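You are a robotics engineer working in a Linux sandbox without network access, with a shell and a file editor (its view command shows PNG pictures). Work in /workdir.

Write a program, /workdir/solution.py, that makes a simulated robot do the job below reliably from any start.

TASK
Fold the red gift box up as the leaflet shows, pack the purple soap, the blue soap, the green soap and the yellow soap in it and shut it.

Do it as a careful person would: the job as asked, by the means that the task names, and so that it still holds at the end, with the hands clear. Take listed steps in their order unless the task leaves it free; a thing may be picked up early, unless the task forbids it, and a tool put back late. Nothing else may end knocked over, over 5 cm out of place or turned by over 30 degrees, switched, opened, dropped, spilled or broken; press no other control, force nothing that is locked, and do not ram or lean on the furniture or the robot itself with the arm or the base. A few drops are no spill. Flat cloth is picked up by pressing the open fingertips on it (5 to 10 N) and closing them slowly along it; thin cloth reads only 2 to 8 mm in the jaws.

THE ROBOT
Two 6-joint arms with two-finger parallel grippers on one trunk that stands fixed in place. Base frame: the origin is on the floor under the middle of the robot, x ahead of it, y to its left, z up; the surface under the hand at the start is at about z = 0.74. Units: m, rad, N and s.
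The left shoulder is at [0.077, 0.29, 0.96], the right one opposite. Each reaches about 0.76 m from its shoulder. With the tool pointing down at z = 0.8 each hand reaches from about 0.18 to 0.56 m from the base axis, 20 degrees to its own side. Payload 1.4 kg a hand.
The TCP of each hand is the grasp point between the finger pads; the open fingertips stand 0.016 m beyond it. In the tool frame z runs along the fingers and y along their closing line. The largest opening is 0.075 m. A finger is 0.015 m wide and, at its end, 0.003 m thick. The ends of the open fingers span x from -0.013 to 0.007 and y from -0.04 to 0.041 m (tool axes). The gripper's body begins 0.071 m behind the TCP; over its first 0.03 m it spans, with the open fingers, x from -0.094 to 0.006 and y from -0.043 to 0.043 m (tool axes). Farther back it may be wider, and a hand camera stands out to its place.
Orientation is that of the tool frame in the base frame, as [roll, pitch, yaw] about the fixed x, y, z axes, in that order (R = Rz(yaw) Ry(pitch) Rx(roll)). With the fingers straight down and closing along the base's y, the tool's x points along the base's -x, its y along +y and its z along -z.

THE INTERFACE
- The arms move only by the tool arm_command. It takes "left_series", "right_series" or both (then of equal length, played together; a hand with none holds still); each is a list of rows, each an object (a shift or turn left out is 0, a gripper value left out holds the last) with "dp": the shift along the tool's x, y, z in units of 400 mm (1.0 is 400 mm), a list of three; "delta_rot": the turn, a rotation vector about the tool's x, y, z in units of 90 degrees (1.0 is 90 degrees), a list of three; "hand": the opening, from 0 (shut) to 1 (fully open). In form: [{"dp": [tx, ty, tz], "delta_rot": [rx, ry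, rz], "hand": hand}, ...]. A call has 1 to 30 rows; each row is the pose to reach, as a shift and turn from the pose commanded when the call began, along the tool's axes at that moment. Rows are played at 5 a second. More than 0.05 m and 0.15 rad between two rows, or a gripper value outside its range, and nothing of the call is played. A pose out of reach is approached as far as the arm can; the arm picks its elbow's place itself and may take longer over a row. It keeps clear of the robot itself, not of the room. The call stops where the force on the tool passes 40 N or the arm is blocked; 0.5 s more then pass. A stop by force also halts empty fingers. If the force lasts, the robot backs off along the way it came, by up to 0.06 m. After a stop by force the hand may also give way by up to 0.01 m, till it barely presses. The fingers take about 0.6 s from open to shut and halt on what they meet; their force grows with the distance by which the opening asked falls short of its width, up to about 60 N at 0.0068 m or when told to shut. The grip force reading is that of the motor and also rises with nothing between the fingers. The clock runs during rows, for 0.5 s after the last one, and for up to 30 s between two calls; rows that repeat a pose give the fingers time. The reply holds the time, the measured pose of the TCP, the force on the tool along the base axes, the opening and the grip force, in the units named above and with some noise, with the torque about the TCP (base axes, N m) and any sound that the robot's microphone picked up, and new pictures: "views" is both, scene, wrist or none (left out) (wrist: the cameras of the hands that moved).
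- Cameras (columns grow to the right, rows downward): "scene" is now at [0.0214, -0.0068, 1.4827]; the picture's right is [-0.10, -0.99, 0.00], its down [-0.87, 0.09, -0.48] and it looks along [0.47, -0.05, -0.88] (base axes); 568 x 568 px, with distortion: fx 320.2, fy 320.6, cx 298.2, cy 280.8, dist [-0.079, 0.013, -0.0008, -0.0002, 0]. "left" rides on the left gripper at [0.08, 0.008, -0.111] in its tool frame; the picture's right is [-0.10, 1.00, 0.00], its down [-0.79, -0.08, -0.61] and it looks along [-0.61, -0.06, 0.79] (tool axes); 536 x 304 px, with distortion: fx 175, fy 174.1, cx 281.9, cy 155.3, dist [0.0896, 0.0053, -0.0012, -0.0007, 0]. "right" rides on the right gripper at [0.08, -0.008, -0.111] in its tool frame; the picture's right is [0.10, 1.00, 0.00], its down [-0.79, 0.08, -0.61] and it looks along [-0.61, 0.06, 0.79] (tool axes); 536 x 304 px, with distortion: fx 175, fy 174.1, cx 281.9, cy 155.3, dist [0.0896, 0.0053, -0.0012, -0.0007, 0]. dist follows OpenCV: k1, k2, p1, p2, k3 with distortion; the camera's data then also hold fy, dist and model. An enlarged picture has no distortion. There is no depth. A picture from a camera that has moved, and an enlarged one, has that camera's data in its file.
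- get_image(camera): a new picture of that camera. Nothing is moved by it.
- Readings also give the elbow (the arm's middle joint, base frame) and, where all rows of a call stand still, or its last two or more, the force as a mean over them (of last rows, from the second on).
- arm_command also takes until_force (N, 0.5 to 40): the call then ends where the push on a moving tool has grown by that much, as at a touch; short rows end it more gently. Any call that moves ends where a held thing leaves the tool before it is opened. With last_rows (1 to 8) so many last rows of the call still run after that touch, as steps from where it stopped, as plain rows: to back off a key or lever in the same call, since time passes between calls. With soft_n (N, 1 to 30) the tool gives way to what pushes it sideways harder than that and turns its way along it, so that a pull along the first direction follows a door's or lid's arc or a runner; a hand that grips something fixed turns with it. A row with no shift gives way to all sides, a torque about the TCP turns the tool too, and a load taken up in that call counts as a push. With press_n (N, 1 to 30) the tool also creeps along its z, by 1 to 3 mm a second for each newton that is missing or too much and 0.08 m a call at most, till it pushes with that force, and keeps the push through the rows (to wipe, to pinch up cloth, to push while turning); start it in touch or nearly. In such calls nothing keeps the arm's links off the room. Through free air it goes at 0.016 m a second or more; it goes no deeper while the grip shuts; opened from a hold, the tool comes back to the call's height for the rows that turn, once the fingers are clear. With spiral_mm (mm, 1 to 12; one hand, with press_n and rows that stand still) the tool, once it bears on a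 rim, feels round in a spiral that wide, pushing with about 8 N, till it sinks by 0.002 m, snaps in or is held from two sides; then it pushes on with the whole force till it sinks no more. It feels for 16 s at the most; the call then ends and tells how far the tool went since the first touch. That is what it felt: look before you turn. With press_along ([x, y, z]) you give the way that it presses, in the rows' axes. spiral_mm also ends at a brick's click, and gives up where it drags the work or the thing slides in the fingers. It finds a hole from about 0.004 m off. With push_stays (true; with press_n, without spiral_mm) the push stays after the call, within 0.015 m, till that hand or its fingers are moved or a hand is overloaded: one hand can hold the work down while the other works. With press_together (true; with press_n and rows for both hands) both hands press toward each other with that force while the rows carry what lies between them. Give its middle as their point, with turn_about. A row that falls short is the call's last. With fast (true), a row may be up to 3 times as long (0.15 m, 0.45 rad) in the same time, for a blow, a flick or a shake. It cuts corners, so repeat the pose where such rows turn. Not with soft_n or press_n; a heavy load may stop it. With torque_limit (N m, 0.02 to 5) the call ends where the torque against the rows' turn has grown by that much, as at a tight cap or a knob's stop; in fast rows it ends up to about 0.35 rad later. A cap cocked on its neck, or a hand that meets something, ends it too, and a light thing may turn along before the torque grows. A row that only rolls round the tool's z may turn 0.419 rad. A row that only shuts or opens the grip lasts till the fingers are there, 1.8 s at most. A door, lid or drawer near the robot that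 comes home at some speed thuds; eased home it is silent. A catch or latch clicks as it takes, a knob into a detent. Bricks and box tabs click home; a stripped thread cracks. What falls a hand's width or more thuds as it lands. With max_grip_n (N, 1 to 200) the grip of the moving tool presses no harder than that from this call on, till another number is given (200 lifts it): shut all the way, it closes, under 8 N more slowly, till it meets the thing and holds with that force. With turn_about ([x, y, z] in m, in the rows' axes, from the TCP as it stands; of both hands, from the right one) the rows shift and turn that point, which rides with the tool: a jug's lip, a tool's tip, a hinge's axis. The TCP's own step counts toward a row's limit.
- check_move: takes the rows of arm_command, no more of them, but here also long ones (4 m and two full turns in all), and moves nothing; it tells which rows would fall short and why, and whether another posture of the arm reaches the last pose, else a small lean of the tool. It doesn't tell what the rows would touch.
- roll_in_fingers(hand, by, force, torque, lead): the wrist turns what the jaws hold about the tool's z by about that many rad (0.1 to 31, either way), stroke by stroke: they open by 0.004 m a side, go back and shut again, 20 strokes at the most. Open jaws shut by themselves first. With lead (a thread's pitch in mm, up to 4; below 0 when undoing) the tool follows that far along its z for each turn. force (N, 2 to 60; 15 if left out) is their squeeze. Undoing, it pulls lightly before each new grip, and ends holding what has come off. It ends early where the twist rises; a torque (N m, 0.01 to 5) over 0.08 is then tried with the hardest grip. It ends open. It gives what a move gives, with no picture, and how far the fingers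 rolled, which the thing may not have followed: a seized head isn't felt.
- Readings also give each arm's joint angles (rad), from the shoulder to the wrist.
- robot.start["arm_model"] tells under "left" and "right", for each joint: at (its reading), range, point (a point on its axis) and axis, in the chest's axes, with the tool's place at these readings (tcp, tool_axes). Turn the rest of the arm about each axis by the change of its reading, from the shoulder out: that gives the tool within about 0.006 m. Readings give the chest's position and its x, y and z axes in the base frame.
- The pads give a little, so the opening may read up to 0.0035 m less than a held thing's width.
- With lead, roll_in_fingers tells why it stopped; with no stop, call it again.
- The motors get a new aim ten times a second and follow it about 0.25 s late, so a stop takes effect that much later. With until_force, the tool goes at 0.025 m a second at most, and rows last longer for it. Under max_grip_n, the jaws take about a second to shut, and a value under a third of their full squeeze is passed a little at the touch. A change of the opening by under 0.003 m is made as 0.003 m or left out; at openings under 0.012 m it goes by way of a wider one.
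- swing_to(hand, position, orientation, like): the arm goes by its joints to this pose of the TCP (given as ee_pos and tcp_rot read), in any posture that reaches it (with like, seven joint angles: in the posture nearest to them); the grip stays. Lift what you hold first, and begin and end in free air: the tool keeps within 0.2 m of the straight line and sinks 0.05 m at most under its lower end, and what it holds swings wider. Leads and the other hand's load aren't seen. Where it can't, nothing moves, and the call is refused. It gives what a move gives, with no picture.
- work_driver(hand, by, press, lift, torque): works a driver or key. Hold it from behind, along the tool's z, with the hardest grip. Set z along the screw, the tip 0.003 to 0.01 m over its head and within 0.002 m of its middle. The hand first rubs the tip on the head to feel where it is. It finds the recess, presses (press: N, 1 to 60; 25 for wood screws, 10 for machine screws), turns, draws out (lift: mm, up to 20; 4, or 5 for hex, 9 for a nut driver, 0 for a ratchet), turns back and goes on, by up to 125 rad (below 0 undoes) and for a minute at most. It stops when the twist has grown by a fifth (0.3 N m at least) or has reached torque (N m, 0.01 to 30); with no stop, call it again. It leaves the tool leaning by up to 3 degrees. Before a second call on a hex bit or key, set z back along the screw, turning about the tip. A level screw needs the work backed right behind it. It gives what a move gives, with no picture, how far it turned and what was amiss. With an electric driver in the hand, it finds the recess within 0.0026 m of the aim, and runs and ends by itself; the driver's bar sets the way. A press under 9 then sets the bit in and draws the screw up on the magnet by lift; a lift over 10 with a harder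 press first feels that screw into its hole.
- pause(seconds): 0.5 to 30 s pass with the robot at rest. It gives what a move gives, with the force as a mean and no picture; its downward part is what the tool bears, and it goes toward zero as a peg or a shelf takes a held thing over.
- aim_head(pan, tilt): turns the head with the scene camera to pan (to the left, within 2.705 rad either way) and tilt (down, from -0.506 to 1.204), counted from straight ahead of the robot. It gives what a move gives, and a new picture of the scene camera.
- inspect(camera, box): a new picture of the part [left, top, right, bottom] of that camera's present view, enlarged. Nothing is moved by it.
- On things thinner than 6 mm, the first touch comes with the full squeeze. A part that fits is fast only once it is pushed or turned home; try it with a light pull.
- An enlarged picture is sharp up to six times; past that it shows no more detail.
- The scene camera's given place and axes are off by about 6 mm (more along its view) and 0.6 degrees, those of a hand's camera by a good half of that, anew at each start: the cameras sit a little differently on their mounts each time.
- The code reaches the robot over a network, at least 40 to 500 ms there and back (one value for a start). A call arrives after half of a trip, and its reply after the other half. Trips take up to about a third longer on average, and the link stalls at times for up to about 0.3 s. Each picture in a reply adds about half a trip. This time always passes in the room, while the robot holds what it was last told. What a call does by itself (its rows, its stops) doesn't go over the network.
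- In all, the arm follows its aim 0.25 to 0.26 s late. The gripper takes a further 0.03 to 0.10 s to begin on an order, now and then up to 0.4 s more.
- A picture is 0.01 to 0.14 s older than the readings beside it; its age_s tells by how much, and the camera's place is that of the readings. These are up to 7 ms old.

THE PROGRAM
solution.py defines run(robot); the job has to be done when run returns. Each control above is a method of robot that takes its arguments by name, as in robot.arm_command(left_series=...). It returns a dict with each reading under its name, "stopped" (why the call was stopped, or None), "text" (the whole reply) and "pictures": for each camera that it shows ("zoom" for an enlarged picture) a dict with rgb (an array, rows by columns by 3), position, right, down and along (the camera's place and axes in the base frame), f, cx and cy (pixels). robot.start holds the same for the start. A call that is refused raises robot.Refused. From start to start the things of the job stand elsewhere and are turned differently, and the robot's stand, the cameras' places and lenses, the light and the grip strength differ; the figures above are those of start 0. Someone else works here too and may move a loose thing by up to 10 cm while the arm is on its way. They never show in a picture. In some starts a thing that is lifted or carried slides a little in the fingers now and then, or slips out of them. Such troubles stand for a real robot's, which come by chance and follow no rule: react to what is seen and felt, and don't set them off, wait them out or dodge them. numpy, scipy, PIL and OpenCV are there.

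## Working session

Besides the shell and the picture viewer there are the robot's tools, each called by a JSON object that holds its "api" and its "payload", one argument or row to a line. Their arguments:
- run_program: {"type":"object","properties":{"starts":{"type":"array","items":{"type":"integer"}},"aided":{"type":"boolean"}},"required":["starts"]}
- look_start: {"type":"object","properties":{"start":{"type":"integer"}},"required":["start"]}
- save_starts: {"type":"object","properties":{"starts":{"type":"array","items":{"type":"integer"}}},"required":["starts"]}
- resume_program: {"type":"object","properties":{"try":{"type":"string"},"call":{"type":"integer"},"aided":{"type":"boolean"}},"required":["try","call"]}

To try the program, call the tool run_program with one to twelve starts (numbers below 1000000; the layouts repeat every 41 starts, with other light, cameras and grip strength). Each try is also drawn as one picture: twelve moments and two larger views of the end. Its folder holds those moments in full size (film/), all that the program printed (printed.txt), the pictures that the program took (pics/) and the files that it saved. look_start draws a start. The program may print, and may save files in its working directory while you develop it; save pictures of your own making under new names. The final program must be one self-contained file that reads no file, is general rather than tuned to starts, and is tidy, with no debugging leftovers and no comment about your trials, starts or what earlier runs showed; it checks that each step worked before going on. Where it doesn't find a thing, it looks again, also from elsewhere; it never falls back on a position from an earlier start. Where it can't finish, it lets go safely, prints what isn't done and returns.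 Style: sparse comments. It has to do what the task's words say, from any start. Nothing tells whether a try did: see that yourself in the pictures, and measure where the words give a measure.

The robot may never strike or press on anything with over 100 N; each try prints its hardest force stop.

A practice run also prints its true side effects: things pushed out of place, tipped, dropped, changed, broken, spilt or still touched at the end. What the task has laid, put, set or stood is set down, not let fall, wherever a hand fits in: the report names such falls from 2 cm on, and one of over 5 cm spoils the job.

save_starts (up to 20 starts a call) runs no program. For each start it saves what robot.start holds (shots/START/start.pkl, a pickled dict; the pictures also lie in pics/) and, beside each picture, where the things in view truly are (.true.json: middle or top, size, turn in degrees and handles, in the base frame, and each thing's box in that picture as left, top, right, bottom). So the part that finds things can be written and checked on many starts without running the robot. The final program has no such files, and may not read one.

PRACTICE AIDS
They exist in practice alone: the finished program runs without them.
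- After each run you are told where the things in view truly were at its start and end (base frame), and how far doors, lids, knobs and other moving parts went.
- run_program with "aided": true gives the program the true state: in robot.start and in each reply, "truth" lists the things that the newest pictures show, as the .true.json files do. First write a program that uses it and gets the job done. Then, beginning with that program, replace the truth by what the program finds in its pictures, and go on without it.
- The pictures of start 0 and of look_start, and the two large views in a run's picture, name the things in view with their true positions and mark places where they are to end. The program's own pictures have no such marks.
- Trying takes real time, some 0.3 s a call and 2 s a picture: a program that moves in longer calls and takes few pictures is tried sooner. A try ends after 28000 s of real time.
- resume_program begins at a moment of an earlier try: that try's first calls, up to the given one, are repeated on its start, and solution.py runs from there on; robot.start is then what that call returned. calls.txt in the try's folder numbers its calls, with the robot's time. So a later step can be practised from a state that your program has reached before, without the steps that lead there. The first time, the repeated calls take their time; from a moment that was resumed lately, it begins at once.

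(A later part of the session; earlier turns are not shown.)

```bash
cd /workdir && cat src/h_strokes.py
```

```text
# Strokes are laid out for a box at HOME, each for many ways of holding the hand at once.
LEVEL, EVERY_WAY = EX + EY, EX + EY + UP


class Path:
    def __init__(self, liking, line=0):
        self.liking, self.line = liking, line + 0 * liking
        self.poses, self.loads, self.openings, self.boxes = [], [], [], []
        self.marks, self.steered, self.grips = {}, {}, {}

    def add(self, T, opening, box, force=(0, 0, 0), at=None, mark=None, times=1, steer=None, grip=None):
        """A pose, with the force that the hand is to exert there at the given point.
        Along the axes given by steer, the force is then adjusted till the hand is there."""
        tip = T[:, :3, 3]
        force = force + 0 * tip
        if grip:
            self.grips[len(self.poses)] = grip
        self.poses += [T] * times
        self.loads += [np.c_[force, np.cross((tip if at is None else at) - tip, force)]] * times
        self.openings += [opening] * times
        self.boxes += [box] * times
        if mark:
            self.marks[len(self.poses)] = mark
        if steer is not None:
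            self.steered[len(self.poses)] = steer

    def row_of(self, wanted):
        return next((row for row, mark in self.marks.items() if mark == wanted), None)

    def attitudes(self):
        return self.poses[:, len(self.boxes) // 2, :3, :3]

    def stack(self):
        self.poses, self.loads = np.stack(self.poses, 1), np.stack(self.loads, 1)
        self.openings = np.array(self.openings)
        return self

    def finish(self, moving, most, rng, allowed=True):
        """Drops the ways in which the hand would run into the table or the box."""
        self.stack()
        self.spare = np.where(allowed, 99.0, -1.0) + 0 * self.liking
        for i in spaced(len(self.boxes), 12):
            left = self.spare > 0
            P = hand_spheres(self.poses[left, i], self.openings[i])
            spare = off_things(P, [TOP] + self.boxes[i].blocks(moving), True) / MM
            self.spare[left] = np.minimum(self.spare[left], spare * 3)
        keep = rng.permutation(np.flatnonzero(self.spare > 0))[:most]
        for name in ("poses", "loads", "spare", "liking", "line"):
            setattr(self, name, getattr(self, name)[keep])
        self.keys = key_steps(self.poses[:20], self.loads[:20]) if len(keep) else []
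        return self


def spaced(n, most):
    return np.unique(np.linspace(0, n - 1, most).round().astype(int))


def key_steps(poses, loads):
    """The few steps that differ most from each other."""
    look = np.concatenate([poses[..., :3, 3], poses[..., :3, 2] * 0.2, poses[..., :3, 0] * 0.1, loads[..., :3] * 0.003], -1)
    unlike = np.linalg.norm(look[:, :, None] - look[:, None], axis=-1).mean(0)
    keys = list(np.unravel_index(np.argmax(unlike), unlike.shape))
    while len(keys) < 6 and unlike[keys].min(0).max() > 0.025:
        keys.append(np.argmax(unlike[keys].min(0)))
    return keys


class Job:
    """What one hand does to some panels while the other holds the box, and how they should stand after it."""

    def __init__(self, work, helper, moving, after):
        self.work, self.helper, self.moving, self.after = work, helper, moving, after
        latch = work.row_of("latch")
        self.keys = np.unique([*work.keys, *helper.keys, *((latch, latch + 1) if latch else ())]).astype(int)
        self.corners = np.concatenate([work.boxes[i].corners() for i in spaced(len(work.boxes), 8)])


def leaning(rng, count, most):
    way, yaw = rng.uniform(0, 2 * np.pi, (2, count))
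    lean = most * DEG * np.sqrt(rng.uniform(0, 1, count))
    return frame(np.c_[np.sin(lean) * np.cos(way), np.sin(lean) * np.sin(way), -np.cos(lean)],
                 np.c_[np.cos(yaw), np.sin(yaw), 0 * yaw])


def lean_of(R):
    return np.arccos(np.clip(-R[..., 2, 2], -1, 1)) / DEG


def astride(out, lean, tilt, flip):
    """A hand whose jaws close across a crease: its axes, the way to its outer finger, the way down its pads
    and the offset from the lowest corner of the fingertips to their middle."""
    lean = (lean + 0 * tilt)[:, None] * DEG
    down, across = -(UP * np.cos(lean) + out * np.sin(lean)), out * np.cos(lean) - UP * np.sin(lean)
    R = frame(down, flip[:, None] * np.cross(UP, out)) @ turn(tilt[:, None] * DEG * EY)
    return R, across, down, -down * 0.007 * np.abs(np.sin(tilt * DEG))[:, None]


def finger_edges():
    up = np.arange(0, 67, 3.0)
    thick = np.interp(up, [0, 15, 30, 48, 66], [3, 6, 12, 20, 27])
    straight, slanted = 7 + up / 33, -7 - np.interp(up, [0, 15, 30, 66], [0, 14, 29, 62])
    return MM * np.concatenate([np.c_[x, y * thick, -up] for x, y in ((straight, 0), (straight, 1), (slanted, 0), (slanted, 0.8))])


ONE_FINGER = finger_edges()
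SHUT_FINGERS = np.r_[ONE_FINGER, ONE_FINGER * [1, -1, 1]]


def against(box, name, T, points):
    """Brings the hand along the panel's normal until it touches the outer face. Returns poses and contacts."""
    F, (middle, half) = box.frames[name], EXTENT[name]
    local = inv(F) @ T
    P = points @ np.swapaxes(local[:, :3, :3], 1, 2) + local[:, None, :3, 3]
    height = np.where((np.abs(P[..., :2] - middle[:2, 3]) < half[:2]).all(-1), P[..., 2], P[..., 2] - 0.03)
    contact = P[np.arange(len(P)), np.argmax(height, 1)]
    depth = contact[:, 2:] + HALF_CARD
    return shifted(T, -depth * F[:3, 2]), apply(F, contact - depth * UP)


def resting(points, R):
    """Poses in which the lowest corner of the shut fingertips just touches these points."""
    return pose(points + UP * (np.abs(R[:, 2, :2]) @ [0.007, 0.003])[:, None], R)


def pin(work, low, high, press, rng, across=EX):
    """Shut fingertips that hold the card on the table against the other hand's push.
    At a latch, they go to the top of the front wall in between."""
    latch, count = work.row_of("latch"), len(work.boxes)
    R = leaning(rng, 8000 if latch else 1600, 55)
    spot = np.c_[rng.uniform(low, high, (len(R), 2)) * MM, np.full(len(R), TABLE + 2 * HALF_CARD)]
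    T = resting(spot, R)
    path = Path(-lean_of(R) / 20, spot @ across)
    felt = work.row_of("table") or min(work.steered)
    end = -np.sign(R[:, :1, 2]) * rng.uniform(0.05, 0.082, (len(R), 1))
    for i, (box, push) in enumerate(zip(work.boxes, work.loads[..., :3].sum(0) / max(1, len(work.loads)) * LEVEL)):
        if latch and i in (latch, latch + 1):
            height, force = (51.5, 22) if i == latch else (74, 0)
            path.add(resting(box.point(0, -84, height) + end * EX, R), 0, box, -force * UP)
            continue
        first, last = (0, count) if not latch else (0, latch) if i < latch else (latch + 2, count)
        early = min(i - first, 1.7 * (last - 1 - i))
        height, force = np.interp(early, [0, 1, 2, 3], [0.04, 0.012, 0.003, 0]), np.interp(early, [2, 3, 5], [0, 5, press])
        force = min(force, np.interp(i, [felt - 1, felt + 2], [6, press]))
        path.add(shifted(T, height * UP), 0, box, -force * UP - push * max(0, 1 - 6 / (np.linalg.norm(push) + 1e-6)))
    if not latch:
        return path.finish((), 450, rng)
    crosswise, slope = np.abs(R[:, 1, 0]), -R[:, 2, 0] * np.sign(R[:, 1, 0])
    path.liking += 6 * (crosswise - 1) - 8 * np.abs(slope)
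    return path.finish((), 900, rng, (crosswise > 0.45) & (-0.2 < slope) & (slope < 0.4))


TILTS = (-40, -30, -20, -10, 0, 10, 20, 30, 40)


def seat(path, T, opening, box, out, at, squeeze, feels):
    """Brings the outer fingertip down beside a panel, feels for the table, and slides it against the edge."""
    outside = shifted(T, 0.007 * out)
    path.add(shifted(outside, 0.04 * UP + 0.008 * out), opening, box, times=1 if path.poses else 3)
    path.add(shifted(outside, 0.012 * UP + 0.002 * out), opening, box)
    path.add(shifted(outside, 0.005 * UP), opening, box, steer=EVERY_WAY)
    for force in feels:
        path.add(outside, opening, box, -force * UP, at, "table", 2)
    for down, inward in ((5, 0.5), (4, 1), (3, 1.1)):
        path.add(T, opening, box, -down * UP * bool(feels) - inward * squeeze * out, at)


def prise(path, box, names, edge_on_panel, out, tilt, flip):
    """A flat panel is too stiff for friction alone. So the inner fingertip bears on the card beside it,
    the jaws squeeze its edge, and the hand rolls it up."""
    edge = apply(box.but(dict.fromkeys(names, 0)).frames[names[-1]], edge_on_panel)
    shares, goal, heel = ([1], 27, 0.018) if len(names) == 1 else ([0, 0.57, 0.43], 57, 0.023)
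    span = edge_on_panel[0, 0] + heel
    heel = edge - span * out + 2 * HALF_CARD * UP

    def held(outer, lean, opening):
        R, across, _, rise = astride(out, lean, tilt, flip)
        return pose(outer - across * opening / 2 + rise, R)

    def row(T, opening, X, on_heel, on_edge, **more):
        down = on_heel + on_edge
        path.add(T, opening, X, -down * UP - 9 * out, heel + (edge - heel) * on_edge / down, **more)

    seat(path, held(edge, 7, span), span, box, out, edge, 8, (4, 13))
    row(held(edge, 4.8, span), span, box, 3, 4)
    row(held(edge, 2.6, span), span, box, 7, 4, mark="press")
    row(held(edge, 2.6, span), span, box, 17, 3, mark="press")
    row(held(edge, 2.6, span), span - 0.012, box, 17, 3, mark="press", times=10, grip=18)
    for angle in (0.5, 3, *range(7, goal + 1, 5)):
        X = box.but(zip(names, angle * np.array(shares)))
        outer = apply(X.frames[names[-1]], edge_on_panel)
        line = (outer - heel)[0]
        T = held(outer, -np.arctan2(line[2], line @ out) / DEG, np.linalg.norm(line))
        row(T, span - 0.012 - 0.008 * (angle > 32), X, 19, -min(6, angle / 2.5) * shares[-1] ** 0.5,
            mark="press" if angle in (12, 32) else None)
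    T = held(edge + UP * 0.02 + 0.004 * out, -8, span + 0.006)
    path.add(T, span + 0.007, X, times=2, grip=200)
    path.add(shifted(T, 0.015 * UP + 0.004 * out), span + 0.007, box)


def lever(box, names, length, angles, moment, leans, alongs, rng, finish):
    """The outer pad, pressed against a panel's free edge, lifts it by friction and folds it over."""
    name, out = names[-1], np.cross(box.frames[names[0]][:3, 1], UP)
    flip, which, tilt, along = every((1, -1), range(len(leans)), TILTS, alongs)
    first, last = np.array(leans, float)[which.astype(int)].T
    edge_on_panel = MM * np.c_[length + 0 * along, along, -1.5 + 0 * along]
    line = apply(box.frames[name], edge_on_panel) @ np.cross(UP, out)
    path = Path(-np.abs(first - 12) / 6 - np.abs(tilt) / 14 - np.abs(along - np.mean(alongs)) / 40, line)
    if apply(box.frames[name], edge_on_panel[0])[2] < TABLE + 0.007:
        prise(path, box, names, edge_on_panel, out, tilt, flip)
    start, top = sum(angles[0]), max(sum(angles[-1]), 100)
    squeeze, steps = np.interp(start, [0, 7, 40], [9, 7, 2]), []
    for state in angles:
        X, angle = box.but(zip(names, state)), sum(state)
        F = X.frames[name]
        R, across, down, rise = astride(out, first + (last - first) * max(0, angle - 60) / (top - 60), tilt, flip)
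        opening = np.interp(angle, [30, 80], [0.05, 0.03])
        edge = apply(F, edge_on_panel)
        if not steps:
            below = min(0.014, edge[0, 2] - TABLE)
        depth = np.interp(angle - start, [25, 60], [below, 0.012]) if start > 3 else below
        on_edge = (across @ F[:3, 0] > 0)[:, None]
        tip = edge + depth * np.where(on_edge, down, -F[:3, 0])
        at = np.where(on_edge, edge, tip)
        push = moment(angle) / ((at - F[:3, 3]) @ F[:3, :1]) * min(1, (angle - start) / (14 + 0.5 * start))
        force = push * F[:3, 2] - np.interp(angle - start, [20, 60], [squeeze, 1 if start > 3 else 6]) * F[:3, 0]
        steps.append((pose(tip - across * opening / 2 + rise, R), opening, X, force, at))
    T, opening, X, _, at = steps[0]
    seat(path, T, opening, X, out, at, squeeze, (4, 13) if start < 3 else (5,) if below < 0.014 else ())
    for down in (2, 0.6):
        path.add(T, opening, X, -down * UP - 1.1 * squeeze * out, at)
    check = start < 30
    for state, step in zip(angles[1:], steps[1:]):
        if check and sum(state) >= start + 21:
            path.add(*step, "held", steer=UP)
            check = False
        elif sum(state) > start + 30 and start > 3:
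            path.add(*step, "deepest" if state is angles[-1] else None, steer=EVERY_WAY)
        else:
            path.add(*step)
    for T, opening, X, _, _ in steps[::-1][:finish]:
        path.add(T, opening, X)
    path.add(shifted(T, 0.025 * UP + 0.008 * out), opening, X)
    path.add(shifted(T, 0.045 * UP + 0.012 * out), opening, X, times=3)
    return path.finish(names, 250, rng)


def rising(start, goal):
    start = start if start >= 9 else 7
    early = [start + a for a in (0, 2, 5, 9, 15, 21, 28, 35) if start + a < goal and (start < 30 or a % 15 == 0)]
    return [(a,) for a in early + [a for a in (55, 70, 85, 100, 114, 127, 138, 148, 162) if early[-1] + 5 < a < goal - 5] + [goal]]


LEANS = (15, 0), (8, 0), (8, -10)


def fold_side(box, name, rng):
    def moment(angle):
        return np.interp(angle, [25, 60, 130, 138, 146, 155], [0.26, 0.13, 0.2, 0.36, 0.55, 0.62])

    work = lever(box, [name], 48.2, rising(box.angles[name], 157), moment, LEANS, (-35, 0, 35), rng, 7)
    after = {name: 86, "front ear" + name[-1]: -32, "back ear" + name[-1]: -32}
    return Job(work, pin(work, (-40, -55), (40, 55), 17, rng, box.frames[name][:3, 1]), [name], after)


def fold_wing(box, name, rng):
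    def moment(angle):
        return np.interp(angle, [25, 60, 160, 172], [0.22, 0.12, 0.2, 0.35])

    alongs = np.sign(FLAT[name][1, 1]) * np.array([-8, 14, 36])
    work = lever(box, [name], 40, rising(box.angles[name], 172), moment, LEANS, alongs, rng, 7)
    return Job(work, pin(work, (-45, 190), (45, 275), 17, rng, box.frames[name][:3, 1]), [name], {name: 96})


def fold_flap(box, name, rng):
    def moment(angle):
        return np.interp(angle, [25, 60], [0.22, 0.12])

    work = lever(box, [name], 38.8, rising(box.angles[name], 122), moment, LEANS, (-30, 0, 30), rng, 4)
    return Job(work, pin(work, (-50, 145), (50, 240), 17, rng, -EX), [name], {name: 68})


def raise_front(box, name, rng):
    names = ["front", "rim", "inner"]
    now = np.array([box.angles[n] for n in names])
    way = np.array([(0, 0, 0), (1, 1, 1), (2, 2, 2), (4, 4, 4), (8, 8, 7), (12, 13, 10), (18, 20, 12), (27, 26, 12),
                    (42, 30, 11), (57, 32, 10), (72, 32, 10), (84, 32, 10)])
    way = list(way + np.linspace(1, 0, len(way))[:, None] * (now if now @ [2, 1, 1] > 9 else [0, 7, 4]))
    work = lever(box, names, 44.6, way, lambda angle: 0.12, ((15, 0), (8, 0), (8, -15)), (-18, 0, 18), rng, 4)
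    return Job(work, pin(work, (-42, -10), (42, 70), 17, rng), names, {"front": 40, "rim": 6, "inner": 13})


LATCHED = {"front": 89.4, "rim": 85, "inner": 95, "front ear+": 90, "front ear-": 90, "side+": 89, "side-": 89}
# Three angles, how far from its crease the inner wall is touched, the opening and the push.
ROLL = [(0, 0, 0, 34, 60, 0), (64, 0, 0, 34, 60, 1), (88, 16, 18, 34, 60, 2), (88, 22, 40, 33, 60, 3),
        (85, 26, 60, 32, 60, 4), (83, 29, 72, 31, 58, 4.5), (82, 32, 82, 30, 55, 5), (82, 38, 92, 30, 48, 5),
< truncated lines 296-307 >
...ean) / 8 - np.abs(tilt) / 16)
    now = np.minimum([box.angles[n] for n in names], [82, 46, 70])
    way = ROLL
    if curled(box):
        # Rolled before, the wall is stood up by the outer finger.
        way = [(*row[:4], opening, row[5]) for row, opening in zip(way[6:], (37, 33, 30, 27, 23))]
        for share in np.linspace(0, 1, 5):
            X = box.but({"front": now[0] + (85 - now[0]) * share})
            R, across, down, rise = astride(-EY, 0.8 * (88 - X.angles["front"]), tilt, flip)
            at = apply(X.frames["front"], MM * np.c_[48 + 0 * along, along, -1.5 + 0 * along])
            T = pose(at + 0.009 * down - across * 0.02 + rise, R)
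            if not share:
                path.add(shifted(T, 0.04 * UP - 0.02 * EY), 0.05, X, times=3)
                path.add(shifted(T, 0.012 * UP - 0.006 * EY), 0.05, X, times=2, steer=EVERY_WAY)
            path.add(T, 0.04, X, 2.5 * share * X.frames["front"][:3, 2], at)
    for *state, reach, opening, push in way:
        state = np.maximum(state, now)
        X, opening = box.but(zip(names, state)), opening * MM
        F = X.frames["inner"]
        R, across, _, rise = astride(-EY, lean * np.interp(sum(state[1:]), [90, 140], [1, 0]), tilt, flip)
        T = pose(apply(F, MM * np.c_[reach + 0 * along, along, 0 * along]) + across * opening / 2 + rise, R)
        inward = np.c_[np.ones(len(R)), -np.sign(dot(R[..., 1], across)), np.ones(len(R))]
        T, at = against(X, "inner", T, (ONE_FINGER + EY * opening / 2) * inward[:, None])
        if not path.poses:
            path.add(shifted(T, 0.04 * UP - 0.02 * EY), opening, X, times=3)
            path.add(shifted(T, -0.008 * EY - 0.016 * F[:3, 2]), opening, X, times=2, steer=EVERY_WAY)
        firm = sum(state) > 180
        path.add(T, opening, X, push * F[:3, 2], at, times=1 + firm, steer=EY + UP if firm else None)
    X = box.but(zip(names, (90, 90, 90)))
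    for opening, height in ((20, 15), (15.5, 15), (12.1, 15)):
        T = pose(X.point(0, opening / 2 - 88, height) + along[:, None] * MM * F[:3, 1] + rise, R)
        path.add(T, opening * MM, X, times=2)
    path.add(T, opening * MM, X, -3 * UP, mark="latch", times=5)
    path.add(T, opening * MM, X, -3 * UP, times=7)
    path.add(T, 0.034, X, times=3)
    for height in (0.02, 0.045, 0.065, 0.065, 0.065):
        path.add(shifted(T, height * UP), 0.034, X)
    work = path.finish(names + ["front ear+", "front ear-"], 250, rng)
    helper = pin(work, (-65, 10), (65, 70), 17, rng, 0 * EX)
    return Job(work, helper, names, LATCHED)


def sweep(box, name, middle, swing):
    """The steps of shut fingers round an ear, and for which ways of holding them only their tips will touch it.
    Until the sides are locked, the touch has to be low down."""
    front = name.startswith("front")
    goal, height = (145, -0.01) if front else (176, 0.004)
    start, steps, sure = box.angles[name], [], True
    for share in np.linspace(0, 1, 15):
        angle = start + (goal - start) * share
        X = box.but({name: angle})
        F, R = X.frames[name], turn(swing * (share - 0.5)) @ middle
        axes = F[:3, :3] * [1, np.sign(F[2, 1]), 1]
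        along, up, ahead = np.moveaxis(SHUT_FINGERS @ np.swapaxes(R, 1, 2) @ axes, -1, 0)
        tips = (SHUT_FINGERS[:, 2] > -0.022) & (up < 0.012)
        lead = np.where(tips, ahead, -1).max(1, keepdims=True)
        weight = tips * np.exp((ahead - lead) / 0.003)
        radius = 0.039 - (weight * along).sum(1, keepdims=True) / weight.sum(1, keepdims=True)
        overhang = (-0.05 if front and angle < 50 else 0.55) * np.maximum(up - 0.007, 0)
        sure &= ~(~tips & (along + radius < 0.066) & (up + height < 0.029) & (ahead > lead + overhang)).any(1)
        T = pose(F[:3, 3] + np.c_[radius, height + 0 * lead, -HALF_CARD - lead] @ axes.T, R)
        push = np.interp(angle, [130, 175], [1.8, 3.4]) * min(1, (angle - start) / 20)
        steps.append((T, 0, X, push * F[:3, 2], F[:3, 3] + axes @ [0.039, height, -HALF_CARD]))
    return steps, sure


def fold_ear(box, name, rng):
    front, ways = name.startswith("front"), []
    for batch in range(14 if front else 3):
        middle = leaning(rng, 2500, 50)
        swing = rng.normal(0, [0.2, 0.2, 0.7], (len(middle), 3)) * (rng.uniform(size=(len(middle), 1)) < 0.7)
        sure = sweep(box, name, middle, swing)[1]
        ways.append((middle[sure], swing[sure]))
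    middle, swing = map(np.concatenate, zip(*ways))
    steps = sweep(box, name, middle, swing)[0]
    path = Path(-np.linalg.norm(swing, axis=1) - lean_of(middle) / 25)
    outside = shifted(steps[0][0], -0.009 * box.frames[name][:3, 2])
    for up in (0.05, 0.03, 0.012, 0.004, 0):
        path.add(shifted(outside, up * UP), 0, box, steer=None if up else EVERY_WAY)
    for i, step in enumerate(steps):
        path.add(*step, "deepest" if step is steps[-1] else None, steer=LEVEL if i > 6 and i % 2 == 0 else None)
    for (T, _, X, _, _), up in zip(steps[-2::-1], (0, 0, 0, 0.005, 0.02, 0.05)):
        path.add(shifted(T, up * UP), 0, X, times=3 if up == 0.05 else 1)
    work = path.finish([name], 250, rng)
    return Job(work, pin(work, (-65, -60), (65, 60), 12, rng, 0 * EX), [name], {name: 77 if front else 96})


def raise_lid(box, name, rng):
    """The outer pad lifts the lid by its flap and swings it up."""
    flip, first, tilt, along = every((1, -1), (32, 24), TILTS, (-30, 0, 30))
    path = Path((first - 32) / 4 - np.abs(tilt) / 14 - np.abs(along) / 30, -along * MM)
    back, lid = box.angles["back"], box.angles["lid"]
    start, steps = back + lid, []
    for gain in [g for g in (0, 4, 10, 18, 27, 36, 46, 57, 68, 79, 90) if g == 0 or start + g <= 94]:
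        X = box.but({"back": back + 0.1 * gain, "lid": lid + 0.9 * gain})
        F, angle = X.frames["lid"], start + gain
        R, across, down, rise = astride(EY, first + np.interp(angle, [60, 110], [0, -6]), tilt, flip)
        edge = apply(F, MM * np.c_[164.5 + 0 * along, along, -1.5 + 0 * along])
        depth = max(np.interp(angle, [30, 68], [-0.006, 0.025]), min(0.02, 0.2 * np.sin(start * DEG) - 0.006))
        on_edge = (across @ F[:3, 0] > 0)[:, None]
        tip = edge + depth * np.where(on_edge, down, -F[:3, 0])
        force = 1.2 * min(1, gain / 14) * F[:3, 2] - np.interp(angle, [30, 60], [5, 0]) * F[:3, 0]
        steps.append((pose(tip - across * 0.036 + rise, R), 0.072, X, force, np.where(on_edge, edge, tip)))
        if gain == 0:
            slide = down
    T, opening, X, force, at = steps[0]
    for up in (0.055, 0.03, 0.012, 0.004, 0):
        path.add(shifted(T, 0.01 * EY - up * slide), opening, X, steer=None if up else EVERY_WAY)
    for share in (0.2, 0.6, 1):
        path.add(T, opening, X, share * force, at)
    for step in steps[1:]:
        path.add(*step)
    for T, opening, X, _, _ in [s for s in steps[::-1] if s[2].angles["back"] + s[2].angles["lid"] > 33]:
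        path.add(T, opening, X)
    path.add(shifted(T, 0.025 * EY + 0.02 * UP), opening, X)
    path.add(shifted(T, 0.035 * EY + 0.06 * UP), opening, X, times=2)
    work = path.finish(["lid", "flap"], 250, rng)
    return Job(work, pin(work, (-50, -55), (50, 40), 14, rng, -EX), ["lid", "flap"], {"lid": 31, "back": 2})


def behind_lid(box, at, lean, tilt, along, flip):
    """Shut fingers whose tips touch the lid's outer face so far up it, and where they touch."""
    F, R = box.frames["lid"], astride(EY, lean, tilt, flip)[0]
    touch = apply(F, MM * np.c_[at + 0 * along, along, -1.5 + 0 * along])
    ends = SHUT_FINGERS[SHUT_FINGERS[:, 2] == 0] @ np.swapaxes(R, 1, 2)
    return pose(touch - (ends @ F[:3, 2]).max(1)[:, None] * F[:3, 2], R), touch


def get_under_lid(path, box, peak, *hand):
    """The fingertips lift the lid to a peak angle, so that its edge doesn't catch on the hand behind them."""
    back, start = box.angles["back"], box.angles["back"] + box.angles["lid"]
    T = behind_lid(box, 148, *hand)[0]
    path.add(shifted(T, 0.04 * EY), 0, box, times=3)
    for angle in np.linspace(start, max(peak, start), 7):
        X = box.but({"lid": angle - back})
        at = np.interp(angle, [55, 75, 104], [148, 122, 80])
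        T, touch = behind_lid(X, at, *hand)
        path.add(T, 0, X, min(1, (angle - start) / 40) * 170 / at * X.frames["lid"][:3, 2], touch)


def wedge(box, lean, tilt, along, flip):
    """Shut fingers whose tips have got under the back wall's top edge, and where they touch it."""
    R, across, _, rise = astride(EY, lean, tilt, flip)
    edge = apply(box.frames["back"], MM * np.c_[48 + 0 * along, along, -1.5 + 0 * along])
    depth = min(0.008, edge[0, 2] - TABLE - 0.0055)
    return pose(edge - depth * (EY + UP) + across * 0.003 + rise, R), edge


def raise_back(box, name, rng):
    """Shut fingers wedge under the raised lid and push the back wall up by its top edge."""
    flip, lean, tilt, along = every((1, -1), (56, 50), TILTS, (-40, -20, 0, 20, 40))
    path = Path((lean - 56) / 3 - np.abs(tilt) / 14 - np.abs(along) / 30, -along * MM)
    start, steps = box.angles["back"], []
    for gain in [g for g in (0, 3, 6, 10, 15, 22, 30, 39, 48, 56, 62) if g == 0 or start + g <= 66]:
        back = start + gain
        X = box.but({"back": back, "lid": max(74 - back, box.angles["lid"], 42)})
        T, at = wedge(X, lean, tilt, along, flip)
        push = np.interp(gain, [0, 10], [0.3, 1]) * np.interp(back, [25, 40, 60], [8, 5, 4])
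        slope = np.interp(back, [5, 10, 16, 35, 60], [-15, 12, 38, 36, 15]) * DEG
        steps.append((T, 0, X, push * (UP * np.sin(slope) - EY * np.cos(slope)), at))
    T, _, X, _, _ = steps[0]
    if start < 25:
        T = resting(T[:, :3, 3] * LEVEL + TABLE * UP, T[:, :3, :3])
    get_under_lid(path, box, 104, lean, tilt, along, flip)
    path.steered[len(path.poses)] = LEVEL
    path.add(shifted(T, 0.012 * EY + 0.05 * UP), 0, X)
    path.add(shifted(T, 0.025 * EY + 0.02 * UP), 0, X)
    path.add(shifted(T, 0.025 * EY + 0.004 * UP), 0, X, steer=EVERY_WAY)
    if start < 25:
        path.add(shifted(T, 0.02 * EY), 0, X, -4 * UP, mark="table", times=2)
    path.add(shifted(T, 0.018 * EY), 0, X)
    path.add(shifted(T, 0.008 * EY), 0, X)
    for step in steps:
        path.add(*step, "deepest" if step is steps[-1] else None, steer=EVERY_WAY if step is steps[-1] else None)
    for T, _, X, _, _ in [s for s in steps[::-1] if s[2].angles["back"] > 25] or steps:
        path.add(T, 0, X)
    for out, up in ((0.02, 0), (0.045, 0.01), (0.07, 0.03), (0.07, 0.03)):
        path.add(shifted(T, out * EY + up * UP), 0, X)
    work = path.finish(["lid", "back", "flap"], 250, rng)
    return Job(work, pin(work, (-55, -25), (55, 35), 17, rng, -EX), ["back", "lid"], {"back": 25, "lid": 42})


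def shut_lid(box, name, rng):
    """One hand stands the back wall up by its top edge and slides on up the lid, bearing it down.
    The other backs the front wall and then pushes the flap in behind it."""
    names = ["back", "lid", "flap"]
    flip, first, last, tilt, along = every((1, -1), (56, 48), (12, 26, 40), TILTS, (-20, 0, 20))
    work = Path((first - 56) / 4 - np.abs(last - 26) / 14 - np.abs(tilt) / 14 - np.abs(along) / 15)
    back, lid = min(box.angles["back"], 60), min(box.angles["lid"], 50)

    def bear(back, lid, at, push, pull=0.0, away=0, flap=box.angles["flap"], **more):
        """The fingertips so far up the lid, pushing against it and pulling along it."""
        X = box.but({"back": back, "lid": lid, "flap": flap})
        T, touch = behind_lid(X, at, first + (last - first) * np.clip((at - 15) / 75, 0, 1), tilt, along, flip)
        work.add(shifted(T, away * np.ones(3)), 0, X, X.frames["lid"][:3, :3] @ [pull, 0, push], touch, **more)

    if back + lid < 55:
        get_under_lid(work, box, 70, first, tilt, along, flip)
    else:
        bear(back, lid, 3, 0, away=0.08 * EY + 0.012 * UP)
    bear(back, lid, 3, 0, away=0.04 * EY + 0.008 * UP)
    bear(back, lid, 3, 0, away=0.012 * EY, steer=EVERY_WAY)
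    for share, at in ((0, 3), (0.2, 3), (0.4, 3), (0.6, 3), (0.78, 4), (0.92, 6), (1, 9)):
        bear(back + (90 - back) * share, lid + 4 * share, at, 1 + 3.2 * share ** 0.5, share)
    # A crease that has been bent before gives sooner.
    soft = np.clip((lid - 15) / 28, 0, 1)
    for at, early, late in ((15, 0.4, 0.08), (22, 0.55, 0.13), (30, 0.7, 0.2), (40, 0.82, 0.28), (52, 0.92, 0.4),
                            (66, 0.97, 0.6), (82, 1, 0.8), (100, 1, 1)):
        push = min(4.5, (150 - 50 * soft) / at + 0.5)
        bear(90, lid + (69 - lid) * (late + (early - late) * soft), at, push, 0.6 * push)
    bear(90, 69, 100, 1.3, 1, mark="deepest", steer=EVERY_WAY)
    backing = len(work.poses)
    for push, flap in ((1.3, 60), (1.3, 60), (1.3, 60), (1.3, 60), (1.3, 60), (1.8, 80), (2.6, 100), (3, 110), (3, 110)):
        bear(90, 69, 100, push, push / 2, flap=flap)
    for lid, push in ((73, 5), (77, 6), (81, 6), (84, 6), (84, 5), (84, 4), (84, 4), (88, 5), (91, 7), (91, 9), (91, 9)):
        bear(90, lid, 100, push, 0.3 * push, flap=186 - lid)
    for away in (0, 0.01 * UP, 0.02 * EY + 0.05 * UP):
        bear(90, 90, 100, 0, away=away, flap=90)

    horn = leaning(rng, 8000, 48)
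    P = SHUT_FINGERS @ np.swapaxes(horn, 1, 2)
    P -= P[..., 2].min(1)[:, None, None] * UP
    lead = [np.where(np.abs(P[..., 2] - z) < 0.004, P[..., 1], -1).max(1) for z in (0.003, 0.02, 0.038)]
    horn = horn[np.all([(-0.25 < slope) & (slope < 0) for slope in np.diff(lead, axis=0) / 0.0175], 0)]
    stop = turn([25 * DEG, 0, 0]) @ horn
    helper = Path(-np.abs(np.arcsin(horn[:, 0, 2])) * 4)

    def guide(R, y, z, push=0.0, above=0):
        P = SHUT_FINGERS[SHUT_FINGERS[:, 2] == 0] @ np.swapaxes(R, 1, 2)
        tip = box.point(0, y, z) - np.c_[np.zeros(len(R)), P[..., 1].max(1), P[..., 2].min(1)]
        helper.add(pose(tip, R), 0, work.boxes[len(helper.poses)], push * EY, tip + above * MM * UP)

    for y, z in ((-115, 50), (-100, 34), (-90, 32)):
        guide(stop, y, z)
    while len(helper.poses) < backing:
        guide(stop, -88.5, 32, max(0, -0.7 * work.loads[len(helper.poses)][0, 1] - 0.5))
    guide(stop, -105, 36)
    guide(stop, -120, 58)
    for y, push in ((-122, 0), (-108, 0), (-95, 0), (-84, 1.5), (-72, 3.5), (-64, 5), (-64, 5)):
        guide(horn, y, 57, push, 15)
    for y, push in ((-67, 5), (-70, 5), (-73, 5), (-75, 3), (-85, 0), (-105, 0)):
        guide(horn, y, 57, push, 5)
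    while len(helper.poses) < len(work.poses):
        guide(horn, -120, 70)
    return Job(work.finish(names, 250, rng), helper.finish(["flap", "lid"], 350, rng), names,
               {"back": 87.5, "lid": 94, "flap": 86})


STAGES = [(fold_side, ("side+", "side-")), (fold_ear, ("front ear+", "front ear-")), (raise_front, ("front",)),
          (roll_front, ("inner",)), (fold_ear, ("back ear+", "back ear-")), (fold_wing, ("wing+", "wing-")),
          (fold_flap, ("flap",)), (raise_lid, ("lid",)), (raise_back, ("back",)), (shut_lid, ("shut",))]
```

```bash
cd /workdir && cat src/k_fold.py src/m_main.py
```

```text
class Stroke:
    """Plays one way of a path for each hand; the first hand leads. The readings tell how far its soft arm lags,
    and its force is adjusted to that."""

    def __init__(self, rig, place, *parts):
        self.rig, (self.hand, self.work, _) = rig, parts[0]
        self.helpers = [who for who, _, _ in parts[1:]]
        self.poses = {who: place @ path.poses[way] for who, path, way in parts}
        self.loads = {who: loads_at(place, path.loads[way]) for who, path, way in parts}
        self.openings = {who: path.openings for who, path, _ in parts}
        self.done, self.extra, self.grip = 1, np.zeros(3), 200

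    def get_set(self):
        for who in self.helpers + [self.hand]:
            if not self.rig.travel(who, self.poses[who][0], self.openings[who][0]):
                raise Stopped

    def miss(self, hand=None):
        return (self.poses[hand or self.hand][self.done - 1] - self.rig.where(hand or self.hand))[:3, 3]

    def advance(self, end):
        pushing = self.loads[self.hand].any(1)
        lasting = np.cumprod(pushing[self.done:end])[:, None]
        rows = {}
        for who in self.poses:
            poses, loads, openings = (v[who][self.done:end] for v in (self.poses, self.loads, self.openings))
            extra = self.extra * lasting * (1 if who == self.hand else -LEVEL)
            rows[who] = list(zip(self.rig.loaded(who, poses, loads[:, :3] + extra, loads[:, 3:]), openings))
        self.grip = self.work.grips.get(self.done, self.grip)
        if not self.rig.play(rows, max_grip_n=self.grip):
            raise Stopped
        self.done, self.extra = end, self.extra * lasting[-1]
        for who in self.helpers:
            if np.linalg.norm(self.miss(who)[:2]) > (0.012 if self.loads[who][end - 1, 2] else 0.03):
                raise Stopped
            self.bear(who)

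    def bear(self, hand):
        """Lifts or lowers a hand a little that doesn't bear down as hard as it should."""
        wanted = -self.loads[hand][self.done - 1, 2]
        excess = self.rig.reply[hand + "_force"][2] - wanted - 2
        if wanted > 3:
            self.rig.trim[hand] += UP * (excess - np.clip(excess, -2, 2)) / 4500

    def steer(self, tolerance):
        end, axes = self.done, self.work.steered[self.done]
        push = self.loads[self.hand][end - 1, :3] * axes
        for attempt in range(4):
            miss = self.miss() * axes
            if not push.any() and np.linalg.norm(miss) > 0.018:
                raise Stopped
            if push.any():
                self.extra += 0.8 * self.rig.force_for(self.hand, self.poses[self.hand][end - 1], miss)
                self.extra *= 8 / max(8, np.linalg.norm(self.extra))
            else:
                self.rig.trim[self.hand] = np.clip(self.rig.trim[self.hand] + 0.8 * miss, -0.015, 0.015)
            lag = miss @ unit(push) if push.any() else 2 * np.linalg.norm(miss)
            if attempt == 3 and lag > 0.014:
                raise Stopped
            if attempt == 3 or lag < tolerance:
                return
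            self.done -= 1
            self.advance(end)

    def latch(self):
        """The other hand bears down on the double wall, and the leading one then pinches its tabs into their slots."""
        rig, helper, opening, T = self.rig, self.helpers[0], self.rig.opening[self.hand], self.rig.aim(self.hand)

        def pinch():
            for height, slide in ((0, 0), (0.004, -0.009), (0.004, -0.009)):
                if not rig.clicks:
                    high, low = shifted(T, height * UP), shifted(T, slide * UP)
                    rig.play({self.hand: [(high, opening)] * 2 + [(high, opening - 0.0038)] * 4
                              + [(low, opening - 0.0038)] * 3 + [(low, opening)] * 3 + [T]})

        for across, force in ((0, 24), (-4, 27), (4, 27), (0, 30), (-8, 30), (8, 30)):
            if not rig.clicks:
                start = shifted(self.poses[helper][self.done], across * MM * rig.box.T[:3, 1])
                press(rig, helper, start, force, meanwhile=pinch)
        self.done += 2
        rig.travel(helper, self.poses[helper][self.done])

    def play(self, last=None):
        work, last = self.work, last or len(self.work.boxes)
        while self.done < last:
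            self.advance(min(stop for stop in (*work.marks, *work.steered, *work.grips, last) if stop > self.done))
            mark, miss = work.marks.get(self.done), self.miss()
            if (mark == "held" and np.linalg.norm(miss[:2]) > 0.016) or (mark == "press" and miss[2] > 0.011):
                raise Stopped
            if mark == "table":
                self.poses[self.hand] = shifted(self.poses[self.hand], -np.clip(miss[2], -0.008, 0.008) * UP)
            if mark == "press":
                self.bear(self.hand)
            if mark == "latch":
                self.latch()
            if self.done in work.steered:
                self.steer(0.002 if mark == "deepest" else 0.008)


def perform(rig, job, hand, way, helpers_way):
    """Plays a job with both hands, unless the box has moved by the time they are ready."""
    stroke = Stroke(rig, rig.box.place, (hand, job.work, way), (OTHER[hand], job.helper, helpers_way))
    rig.clicks = 0
    try:
        stroke.get_set()
        if box_still_there(rig):
            stroke.play()
            rig.box = rig.box.but(job.after)
    except Stopped:
        rig.back_off(hand, OTHER[hand])


def press(rig, hand, start, force, shift=0 * UP, friction=0.4, meanwhile=None):
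    """Shut fingertips bear down on a thing, and draw it along the table if a shift is given."""
    path, end = Path(np.zeros(1)), shifted(start, shift)

    def row(T, height=0, force=(0, 0, 0), **more):
        path.add(shifted(T, height * UP)[None], 0, None, force, **more)

    row(start, 0.022)
    row(start, 0.012)
    row(start, 0.005, steer=EVERY_WAY)
    row(start, 0, -0.4 * force * UP, mark="press", times=2)
    for share in (0.6, 0.8):
        row(start, 0, -share * force * UP)
    row(start, 0, -force * UP, mark="press", times=2)
    down = len(path.poses)
    if shift.any():
        pull = force * (friction * unit(shift) - UP)
        for i, T in enumerate(between(start, end, 0.012)):
            row(T, 0, pull, mark="press" if i % 4 == 3 else None)
        row(end, 0, pull, mark="deepest", steer=LEVEL)
    row(end, 0, -force * UP)
    for height in (0, 0.012, 0.022):
        row(end, height)
    stroke = Stroke(rig, np.eye(4), (hand, path.stack(), 0))
    try:
        stroke.get_set()
        stroke.play(down)
        if meanwhile:
            meanwhile()
        stroke.play()
    except Stopped:
        rig.back_off(hand)


def stand_side(rig, mark):
    """Sweeping an ear in leaves its side leaning out. A push on the ear's top edge stands it up again."""
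    side, ear = "side" + mark, "front ear" + mark
    top = MM * np.array([27, 22 * np.sign(FLAT[ear][0, 1] * FLAT[ear][0, 3]), 0])
    first, last = (apply(box.frames[ear], top) for box in (rig.box, rig.box.but({side: 94})))
    R = leaning(rig.rng, 5000, 35)
    across = np.abs(R[:, :, 0] @ rig.box.frames[ear][:3, 2])
    poses = resting(first, R[across > 0.8])
    options = []
    for hand in SIDE:
        merit = np.minimum(*(rig.merit(hand, shifted(poses, d), 0, without=[side, ear]) for d in (0 * UP, last - first)))
        value = np.where(merit > 0, np.minimum(merit, 6) - lean_of(poses) / 4 + 12 * across[across > 0.8], -99)
        options.append((value.max(), hand, np.argmax(value)))
    value, hand, k = max(options)
    if value > -90:
        press(rig, hand, poses[k], 4, last - first, 0)
        rig.box = rig.box.but({side: 85})
        rig.stand_aside(hand)


def drag_blank(rig, goal):
    shift = goal[:3, 3] - rig.box.place[:3, 3]
    spots = rig.rng.uniform(-1, 1, (800, 1)) * 0.04 * unit(shift) + rig.box.point(0, 0, 3)
    poses = resting(spots, leaning(rig.rng, len(spots), 45))
    options = []
    for hand in SIDE:
        merit = np.minimum(*(rig.merit(hand, shifted(poses, d), 0, touching=True) for d in (0 * shift, shift)))
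        value = np.minimum(merit, 12) - lean_of(poses) / 8
        options.append((value.max(), hand, np.argmax(value)))
    _, hand, k = max(options)
    press(rig, hand, poses[k], 11, shift)
    rig.box = rig.box.but(T=goal @ HOME)


def ways_between(start, goal):
    """Ways for the box to slide: straight, or with the turn made earlier or later."""
    d = gap(start, goal)
    n = int(max(np.linalg.norm(d[:3]) / 0.02, abs(d[5]) / 0.07)) + 4
    t = np.linspace(0, 1, n)
    return [pose(start[:3, 3] + np.outer(shift, d[:3]), turn(np.outer(spin, d[3:])) @ start[:3, :3])
            for shift, spin in ((t, t), (t, t ** 3), (t ** 3, t), (t ** 0.4, t ** 4), (t ** 4, t ** 0.4))]


def way_for_box(room, box, goal, soaps):
    """The clearest of those ways and its clearance."""
    rim = rim_of(box.but(T=HOME))
    blocks = room.fixtures + ROBOT_BLOCKS[1:] + list(soaps)
    ways = ways_between(box.place, goal)
    spare = [min(0.015, distances(np.array([apply(T, rim) for T in way[1:]]), blocks).min()) for way in ways]
    return ways[np.argmax(spare)], max(spare)


def wall_grips(box):
    """Ways to take the box at HOME by an upright wall."""
    grips, likings = [], []
    flip, tilt, along = every((1, -1), TILTS, (-0.04, 0, 0.04))
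    for name in ("side+", "side-", "front") if folded(box, "inner") else ("side+", "side-"):
        if 55 < box.angles[name] < 110:
            F = box.but(T=HOME).frames[name]
            R = frame(-F[:3, 0], flip[:, None] * F[:3, 1]) @ turn(tilt[:, None] * DEG * EY)
            height = 0.027 + 0.007 * np.abs(np.sin(tilt * DEG))
            grips.append(pose(apply(F, np.c_[height, along, 0 * along + 0.0034 * (name == "front")]), R))
            likings.append(-np.abs(tilt) / 15 - np.abs(along) * 20)
    return np.concatenate(grips), np.concatenate(likings)


def tow_box(rig, goal):
    """Takes the box by a wall and slides it as far toward the goal as one hand can."""
    way = way_for_box(rig.room, rig.box, goal, rig.room.soap_blocks(rig.inside()))[0]
    grips, liking = wall_grips(rig.box)
    options = []
    for hand in SIDE:
        merit = rig.merit(hand, shifted(way[0] @ grips, 0.04 * UP), 0.03)
        for n, place in enumerate(way):
            box = rig.box.but(T=place @ HOME)
            merit = np.minimum(merit, rig.merit(hand, place @ grips, 0.025, box, False, rig.inside() if n else (), True) + 3)
            value = np.where(merit > 2, np.minimum(merit, 10) + liking + 40 * n / len(way), -99)
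            options.append((value.max(), hand, np.argmax(value), n))
    value, hand, k, n = max(options)
    if value < -90 or n < 1:
        raise Failed("no hand can move the box")
    first, last = way[0] @ grips[k], way[n] @ grips[k]
    rig.travel(hand, shifted(first, 0.04 * UP), 0.025)
    if box_still_there(rig):
        rows = [shifted(first, 0.02 * UP), first, first] + [(first, 0)] * 3 + list(way[1:n + 1] @ grips[k])
        rows += [last] * 2 + [(last, 0.022)] * 3 + [shifted(last, 0.02 * UP), shifted(last, 0.045 * UP)]
        if not rig.play({hand: rows}):
            rig.back_off(hand)
        rig.note(rig.box.but(T=way[n] @ HOME))
    rig.stand_aside(hand)


def move_box(rig, goal):
    lag = np.zeros(6)
    for attempt in range(4):
        (tow_box if can_turn(rig.box) else drag_blank)(rig, nudged(goal, lag))
        expected = rig.box.place
        see_box(rig)
        d = gap(rig.box.place, goal)
        if np.linalg.norm(d[:2]) < 0.012 and (abs(d[5]) < 4 * DEG or not can_turn(rig.box)):
            return
        lag = np.clip(gap(rig.box.place, expected) * [1, 1, 0, 0, 0, 0.2], -0.02, 0.02) * [1, 1, 0, 0, 0, 5]


def nominal_jobs():
    box, jobs = Box(HOME), {}
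    for name, make in MAKERS.items():
        while not folded(box, name):
            jobs[name] = make(box, name, np.random.default_rng(0))
            box = box.but(jobs[name].after)
    return jobs


def plan_places(rig, jobs, free_order=False):
    """Goes through the jobs in thought, as if the soaps were not there. Gives for each job the box before it
    and the points that the box and the fingers will pass."""
    box, plan, names = rig.box, {}, list(jobs)
    while names:
        pair = [name for name in names[:1 + free_order] if name[:-1] == names[0][:-1]]
        ways = {name: best_way(rig, jobs[name], box.place, thorough=True) for name in pair}
        name, passed = next((name for name in pair if ways[name][0] >= GOOD), None), []
        if name is None:
            name = names[0]
            place = find_place(rig, [jobs[name] for name in names], box)
            if place is not None:
                passed += [box.but(T=T @ HOME).footprint() for T in way_for_box(rig.room, box, place, ())[0]]
                box = box.but(T=place @ HOME)
                ways[name] = best_way(rig, jobs[name], place, thorough=True)
        job, (_, hand, way, helpers_way) = jobs[name], ways[name]
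        for path, k in ((job.work, way), (job.helper, helpers_way)) if hand else ():
            passed.append(hand_spheres(box.place @ path.poses[k], path.openings).reshape(-1, 3))
        passed = np.concatenate(passed + [box.footprint()])
        plan[name], box = (box, passed[passed[:, 2] < TABLE + 0.04]), box.but(job.after)
        names.remove(name)
    return plan
ENOUGH = {"side": 80, "front ear": 68, "front": 22, "back ear": 89, "wing": 88, "flap": 52, "back": 19}
MAKERS = {name: make for make, names in STAGES for name in names}


def folded(box, name, tries=0):
    angles = box.angles
    if name == "inner":
        return angles["front"] > 80 and angles["rim"] + angles["inner"] > 150
    if name == "lid":
        return angles["back"] + angles["lid"] >= 23 - 2 * min(tries, 3)
    if name == "shut":
        return angles["back"] > 80 and angles["back"] + angles["lid"] > 173
    return angles[name] >= ENOUGH[name.rstrip("+-")] - 3 * min(tries, 3)


def make_way(rig, plan, names):
    """Moves the soaps out of the way of these jobs."""
    if names != ["shut"]:
        later = np.concatenate([plan[name][1] for name in names[:-1]])
        clear_the_table(rig, plan[names[0]][1], later, plan["shut"][0].but(T=plan["back"][0].T))


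def better_place(rig, jobs, planned, least):
    """A place to which the box can slide past the soaps, and where the first of these jobs scores at least so."""
    soaps = rig.room.soap_blocks(rig.inside())

    def allowed(place):
        return way_for_box(rig.room, rig.box, place, soaps)[1] > 0.003

    def better(place):
        return (place is not None and np.abs(gap(place, rig.box.place) * [1, 1, 0, 0, 0, 0.2]).max() > 0.012
                and allowed(place) and best_way(rig, jobs[0], place, soaps, True)[0] >= least)

    if better(planned):
        return planned
    place = find_place(rig, jobs, rig.box, soaps, allowed)
    return place if better(place) else None


def get_ready(rig, name, jobs, plan, seed):
    """Moves the box, or else the soaps, if the job can't be done well as things stand. Returns the job."""
    ahead = list(plan)[list(plan).index(name):]
    for least in (GOOD, GOOD - 2, GOOD - 3, GOOD - 6, GOOD - 9, GOOD - 13):
        job = MAKERS[name](rig.box.but(T=HOME), name, np.random.default_rng(seed))
        coming = {**{name: jobs[name] for name in ahead}, name: job}
        if name == "shut" or not in_the_way(rig, rig.box.footprint(), 0.005):
            score = best_way(rig, job, rig.box.place, rig.room.soap_blocks(rig.inside()), True)[0]
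            if score >= least:
                return job
            place = better_place(rig, list(coming.values()), plan[name][0].place, max(least - 1, score + 2))
            if place is not None:
                move_box(rig, place)
                continue
        plan.update(plan_places(rig, coming))
        make_way(rig, plan, ahead)
    raise Failed(f"there is no way to fold the {name}")


def fold(rig, name, jobs, plan):
    tried = []
    while not folded(rig.box, name, len(tried)):
        if len(tried) == 9:
            raise Failed(f"the {name} does not stay folded")
        job = get_ready(rig, name, jobs, plan, len(tried))
        if name == "inner" and not curled(rig.box):
            for mark in "+-":
                if rig.box.angles["side" + mark] < 84:
                    stand_side(rig, mark)
            see_box(rig)
            job = get_ready(rig, name, jobs, plan, len(tried))
        for R in tried:
            job.work.liking -= 2 * np.exp(-((job.work.attitudes() - R) ** 2).sum((1, 2)) / 0.3)
        _, hand, way, helpers_way = best_way(rig, job, rig.box.place, rig.room.soap_blocks(rig.inside()), True)
        earlier = {name: rig.box.angles[name] for name in job.after}
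        if hand:
            perform(rig, job, hand, way, helpers_way)
        look(rig, earlier)
        if folded(rig.box, "inner") or (rig.clicks and rig.box.angles["front"] > 78):
            rig.box = rig.box.but(LATCHED)
        tried.append(job.work.attitudes()[way])


def do_the_job(rig):
    survey(rig)
    look(rig)
    for hand in SIDE:
        calibrate(rig, hand)
    jobs = nominal_jobs()
    plan = plan_places(rig, jobs, True)
    make_way(rig, plan, list(plan))
    for name in list(plan)[:-1]:
        fold(rig, name, jobs, plan)
    pack(rig)
    fold(rig, "shut", jobs, plan)


def run(robot):
    rig = Rig(robot)
    try:
        do_the_job(rig)
        print("The box is folded, packed and shut.")
    except (Failed, robot.Refused) as trouble:
        print(f"Not done: {trouble}.")
        rig.back_off(*SIDE)
```

```bash
cd /workdir && sed -n 290,312p src/h_strokes.py; tail -30 solution.py | head -40
```

```text
LATCHED = {"front": 89.4, "rim": 85, "inner": 95, "front ear+": 90, "front ear-": 90, "side+": 89, "side-": 89}
# Three angles, how far from its crease the inner wall is touched, the opening and the push.
ROLL = [(0, 0, 0, 34, 60, 0), (64, 0, 0, 34, 60, 1), (88, 16, 18, 34, 60, 2), (88, 22, 40, 33, 60, 3),
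        (85, 26, 60, 32, 60, 4), (83, 29, 72, 31, 58, 4.5), (82, 32, 82, 30, 55, 5), (82, 38, 92, 30, 48, 5),
        (83, 42, 100, 32, 42, 4.5), (85, 46, 108, 34, 35, 4), (88, 52, 116, 34, 28, 4)]


def curled(box):
    return box.angles["rim"] + box.angles["inner"] > 80


def roll_front(box, name, rng):
    """The inner finger rolls the wall's top over the ears; then both fingers take the double wall."""
    names = ["front", "rim", "inner"]
    flip, lean, tilt, along = every((1, -1), (-8, 0, 10), TILTS, (-46, -23, 0, 23, 46))
    path = Path(-np.abs(lean) / 8 - np.abs(tilt) / 16)
    now = np.minimum([box.angles[n] for n in names], [82, 46, 70])
    way = ROLL
    if curled(box):
        # Rolled before, the wall is stood up by the outer finger.
        way = [(*row[:4], opening, row[5]) for row, opening in zip(way[6:], (37, 33, 30, 27, 23))]
@hook('plan_places')
def _(old,s,jobs,free=False):
    s.plan=old(s,{n:j for n,j in jobs.items() if not(free and folded(s.box,n))},free); BRIEF.append('plan')
    log('plan',[(short(n),edge_xy(s,P.T)) for n,(P,_) in s.plan.items()]); return s.plan
def run(robot):
    if STATE:
        for h in(*SIDE,'scene'): robot.start.setdefault('pictures',{}).setdefault(h,dict(position=[0,0,0],right=[1,0,0],down=[0,1,0],along=[0,0,1],rgb=np.uint8(np.random.rand(8,8,3)*200)))
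    G['AIDED']='truth' in robot.start; s=Rig(robot)
    if STATE: restore(s); G['survey']=G['calibrate']=lambda *a:None
    try: MAIN(s); brief('DONE')
    except (Failed,robot.Refused) as e: brief('FAILED %s'%e); log(traceback.format_exc())
    except Exception: brief('ERROR '+traceback.format_exc()[-700:])
    if s.box: checkpoint(s,'end')
    if LOOK_AWAY:
        try: s.robot.aim_head(pan=2.6,tilt=-0.4)
        except Exception: pass
    print(' '.join(BRIEF),'| n=%d clock=%.0f t=%.0f'%(s.n,s.reply['clock'],time.time()-T_START))
CHUNK=99; LOOK_AWAY=False; WATCH=1; ALSO=[]; MAIN=lambda s:do_the_job(s)
LOOK_AWAY=True
def one(s,n,seed=0):
    job=MAKERS[n](s.box.but(T=HOME),n,np.random.default_rng(seed)); sc,*way=best_way(s,job,s.box.place,s.room.soap_blocks(s.inside()),True); log('score',sc)
    if not way[0]:
        move_box(s,better_place(s,[job],None,0)); return one(s,n,seed)
    earlier={n:s.box.angles[n] for n in job.after}; perform(s,job,*way); see_box(s,earlier)
WATCH=2; CHUNK=2; ALSO=['side+','side-','front ear+','front ear-']
ROLL = [(0, 0, 0, 34, 60, 0), (64, 0, 0, 34, 60, 1), (86, 4, 30, 34, 60, 2), (88, 6, 56, 33, 60, 3),
        (88, 8, 78, 33, 60, 3.5), (88, 10, 94, 33, 58, 4), (88, 11, 108, 34, 55, 4), (88, 12, 120, 35, 48, 4),
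        (89, 15, 128, 36, 42, 4), (90, 22, 130, 37, 35, 4), (90, 32, 130, 37, 28, 4)]
def MAIN(s):
    log('restored',s.n); see_box(s); one(s,'inner')
```

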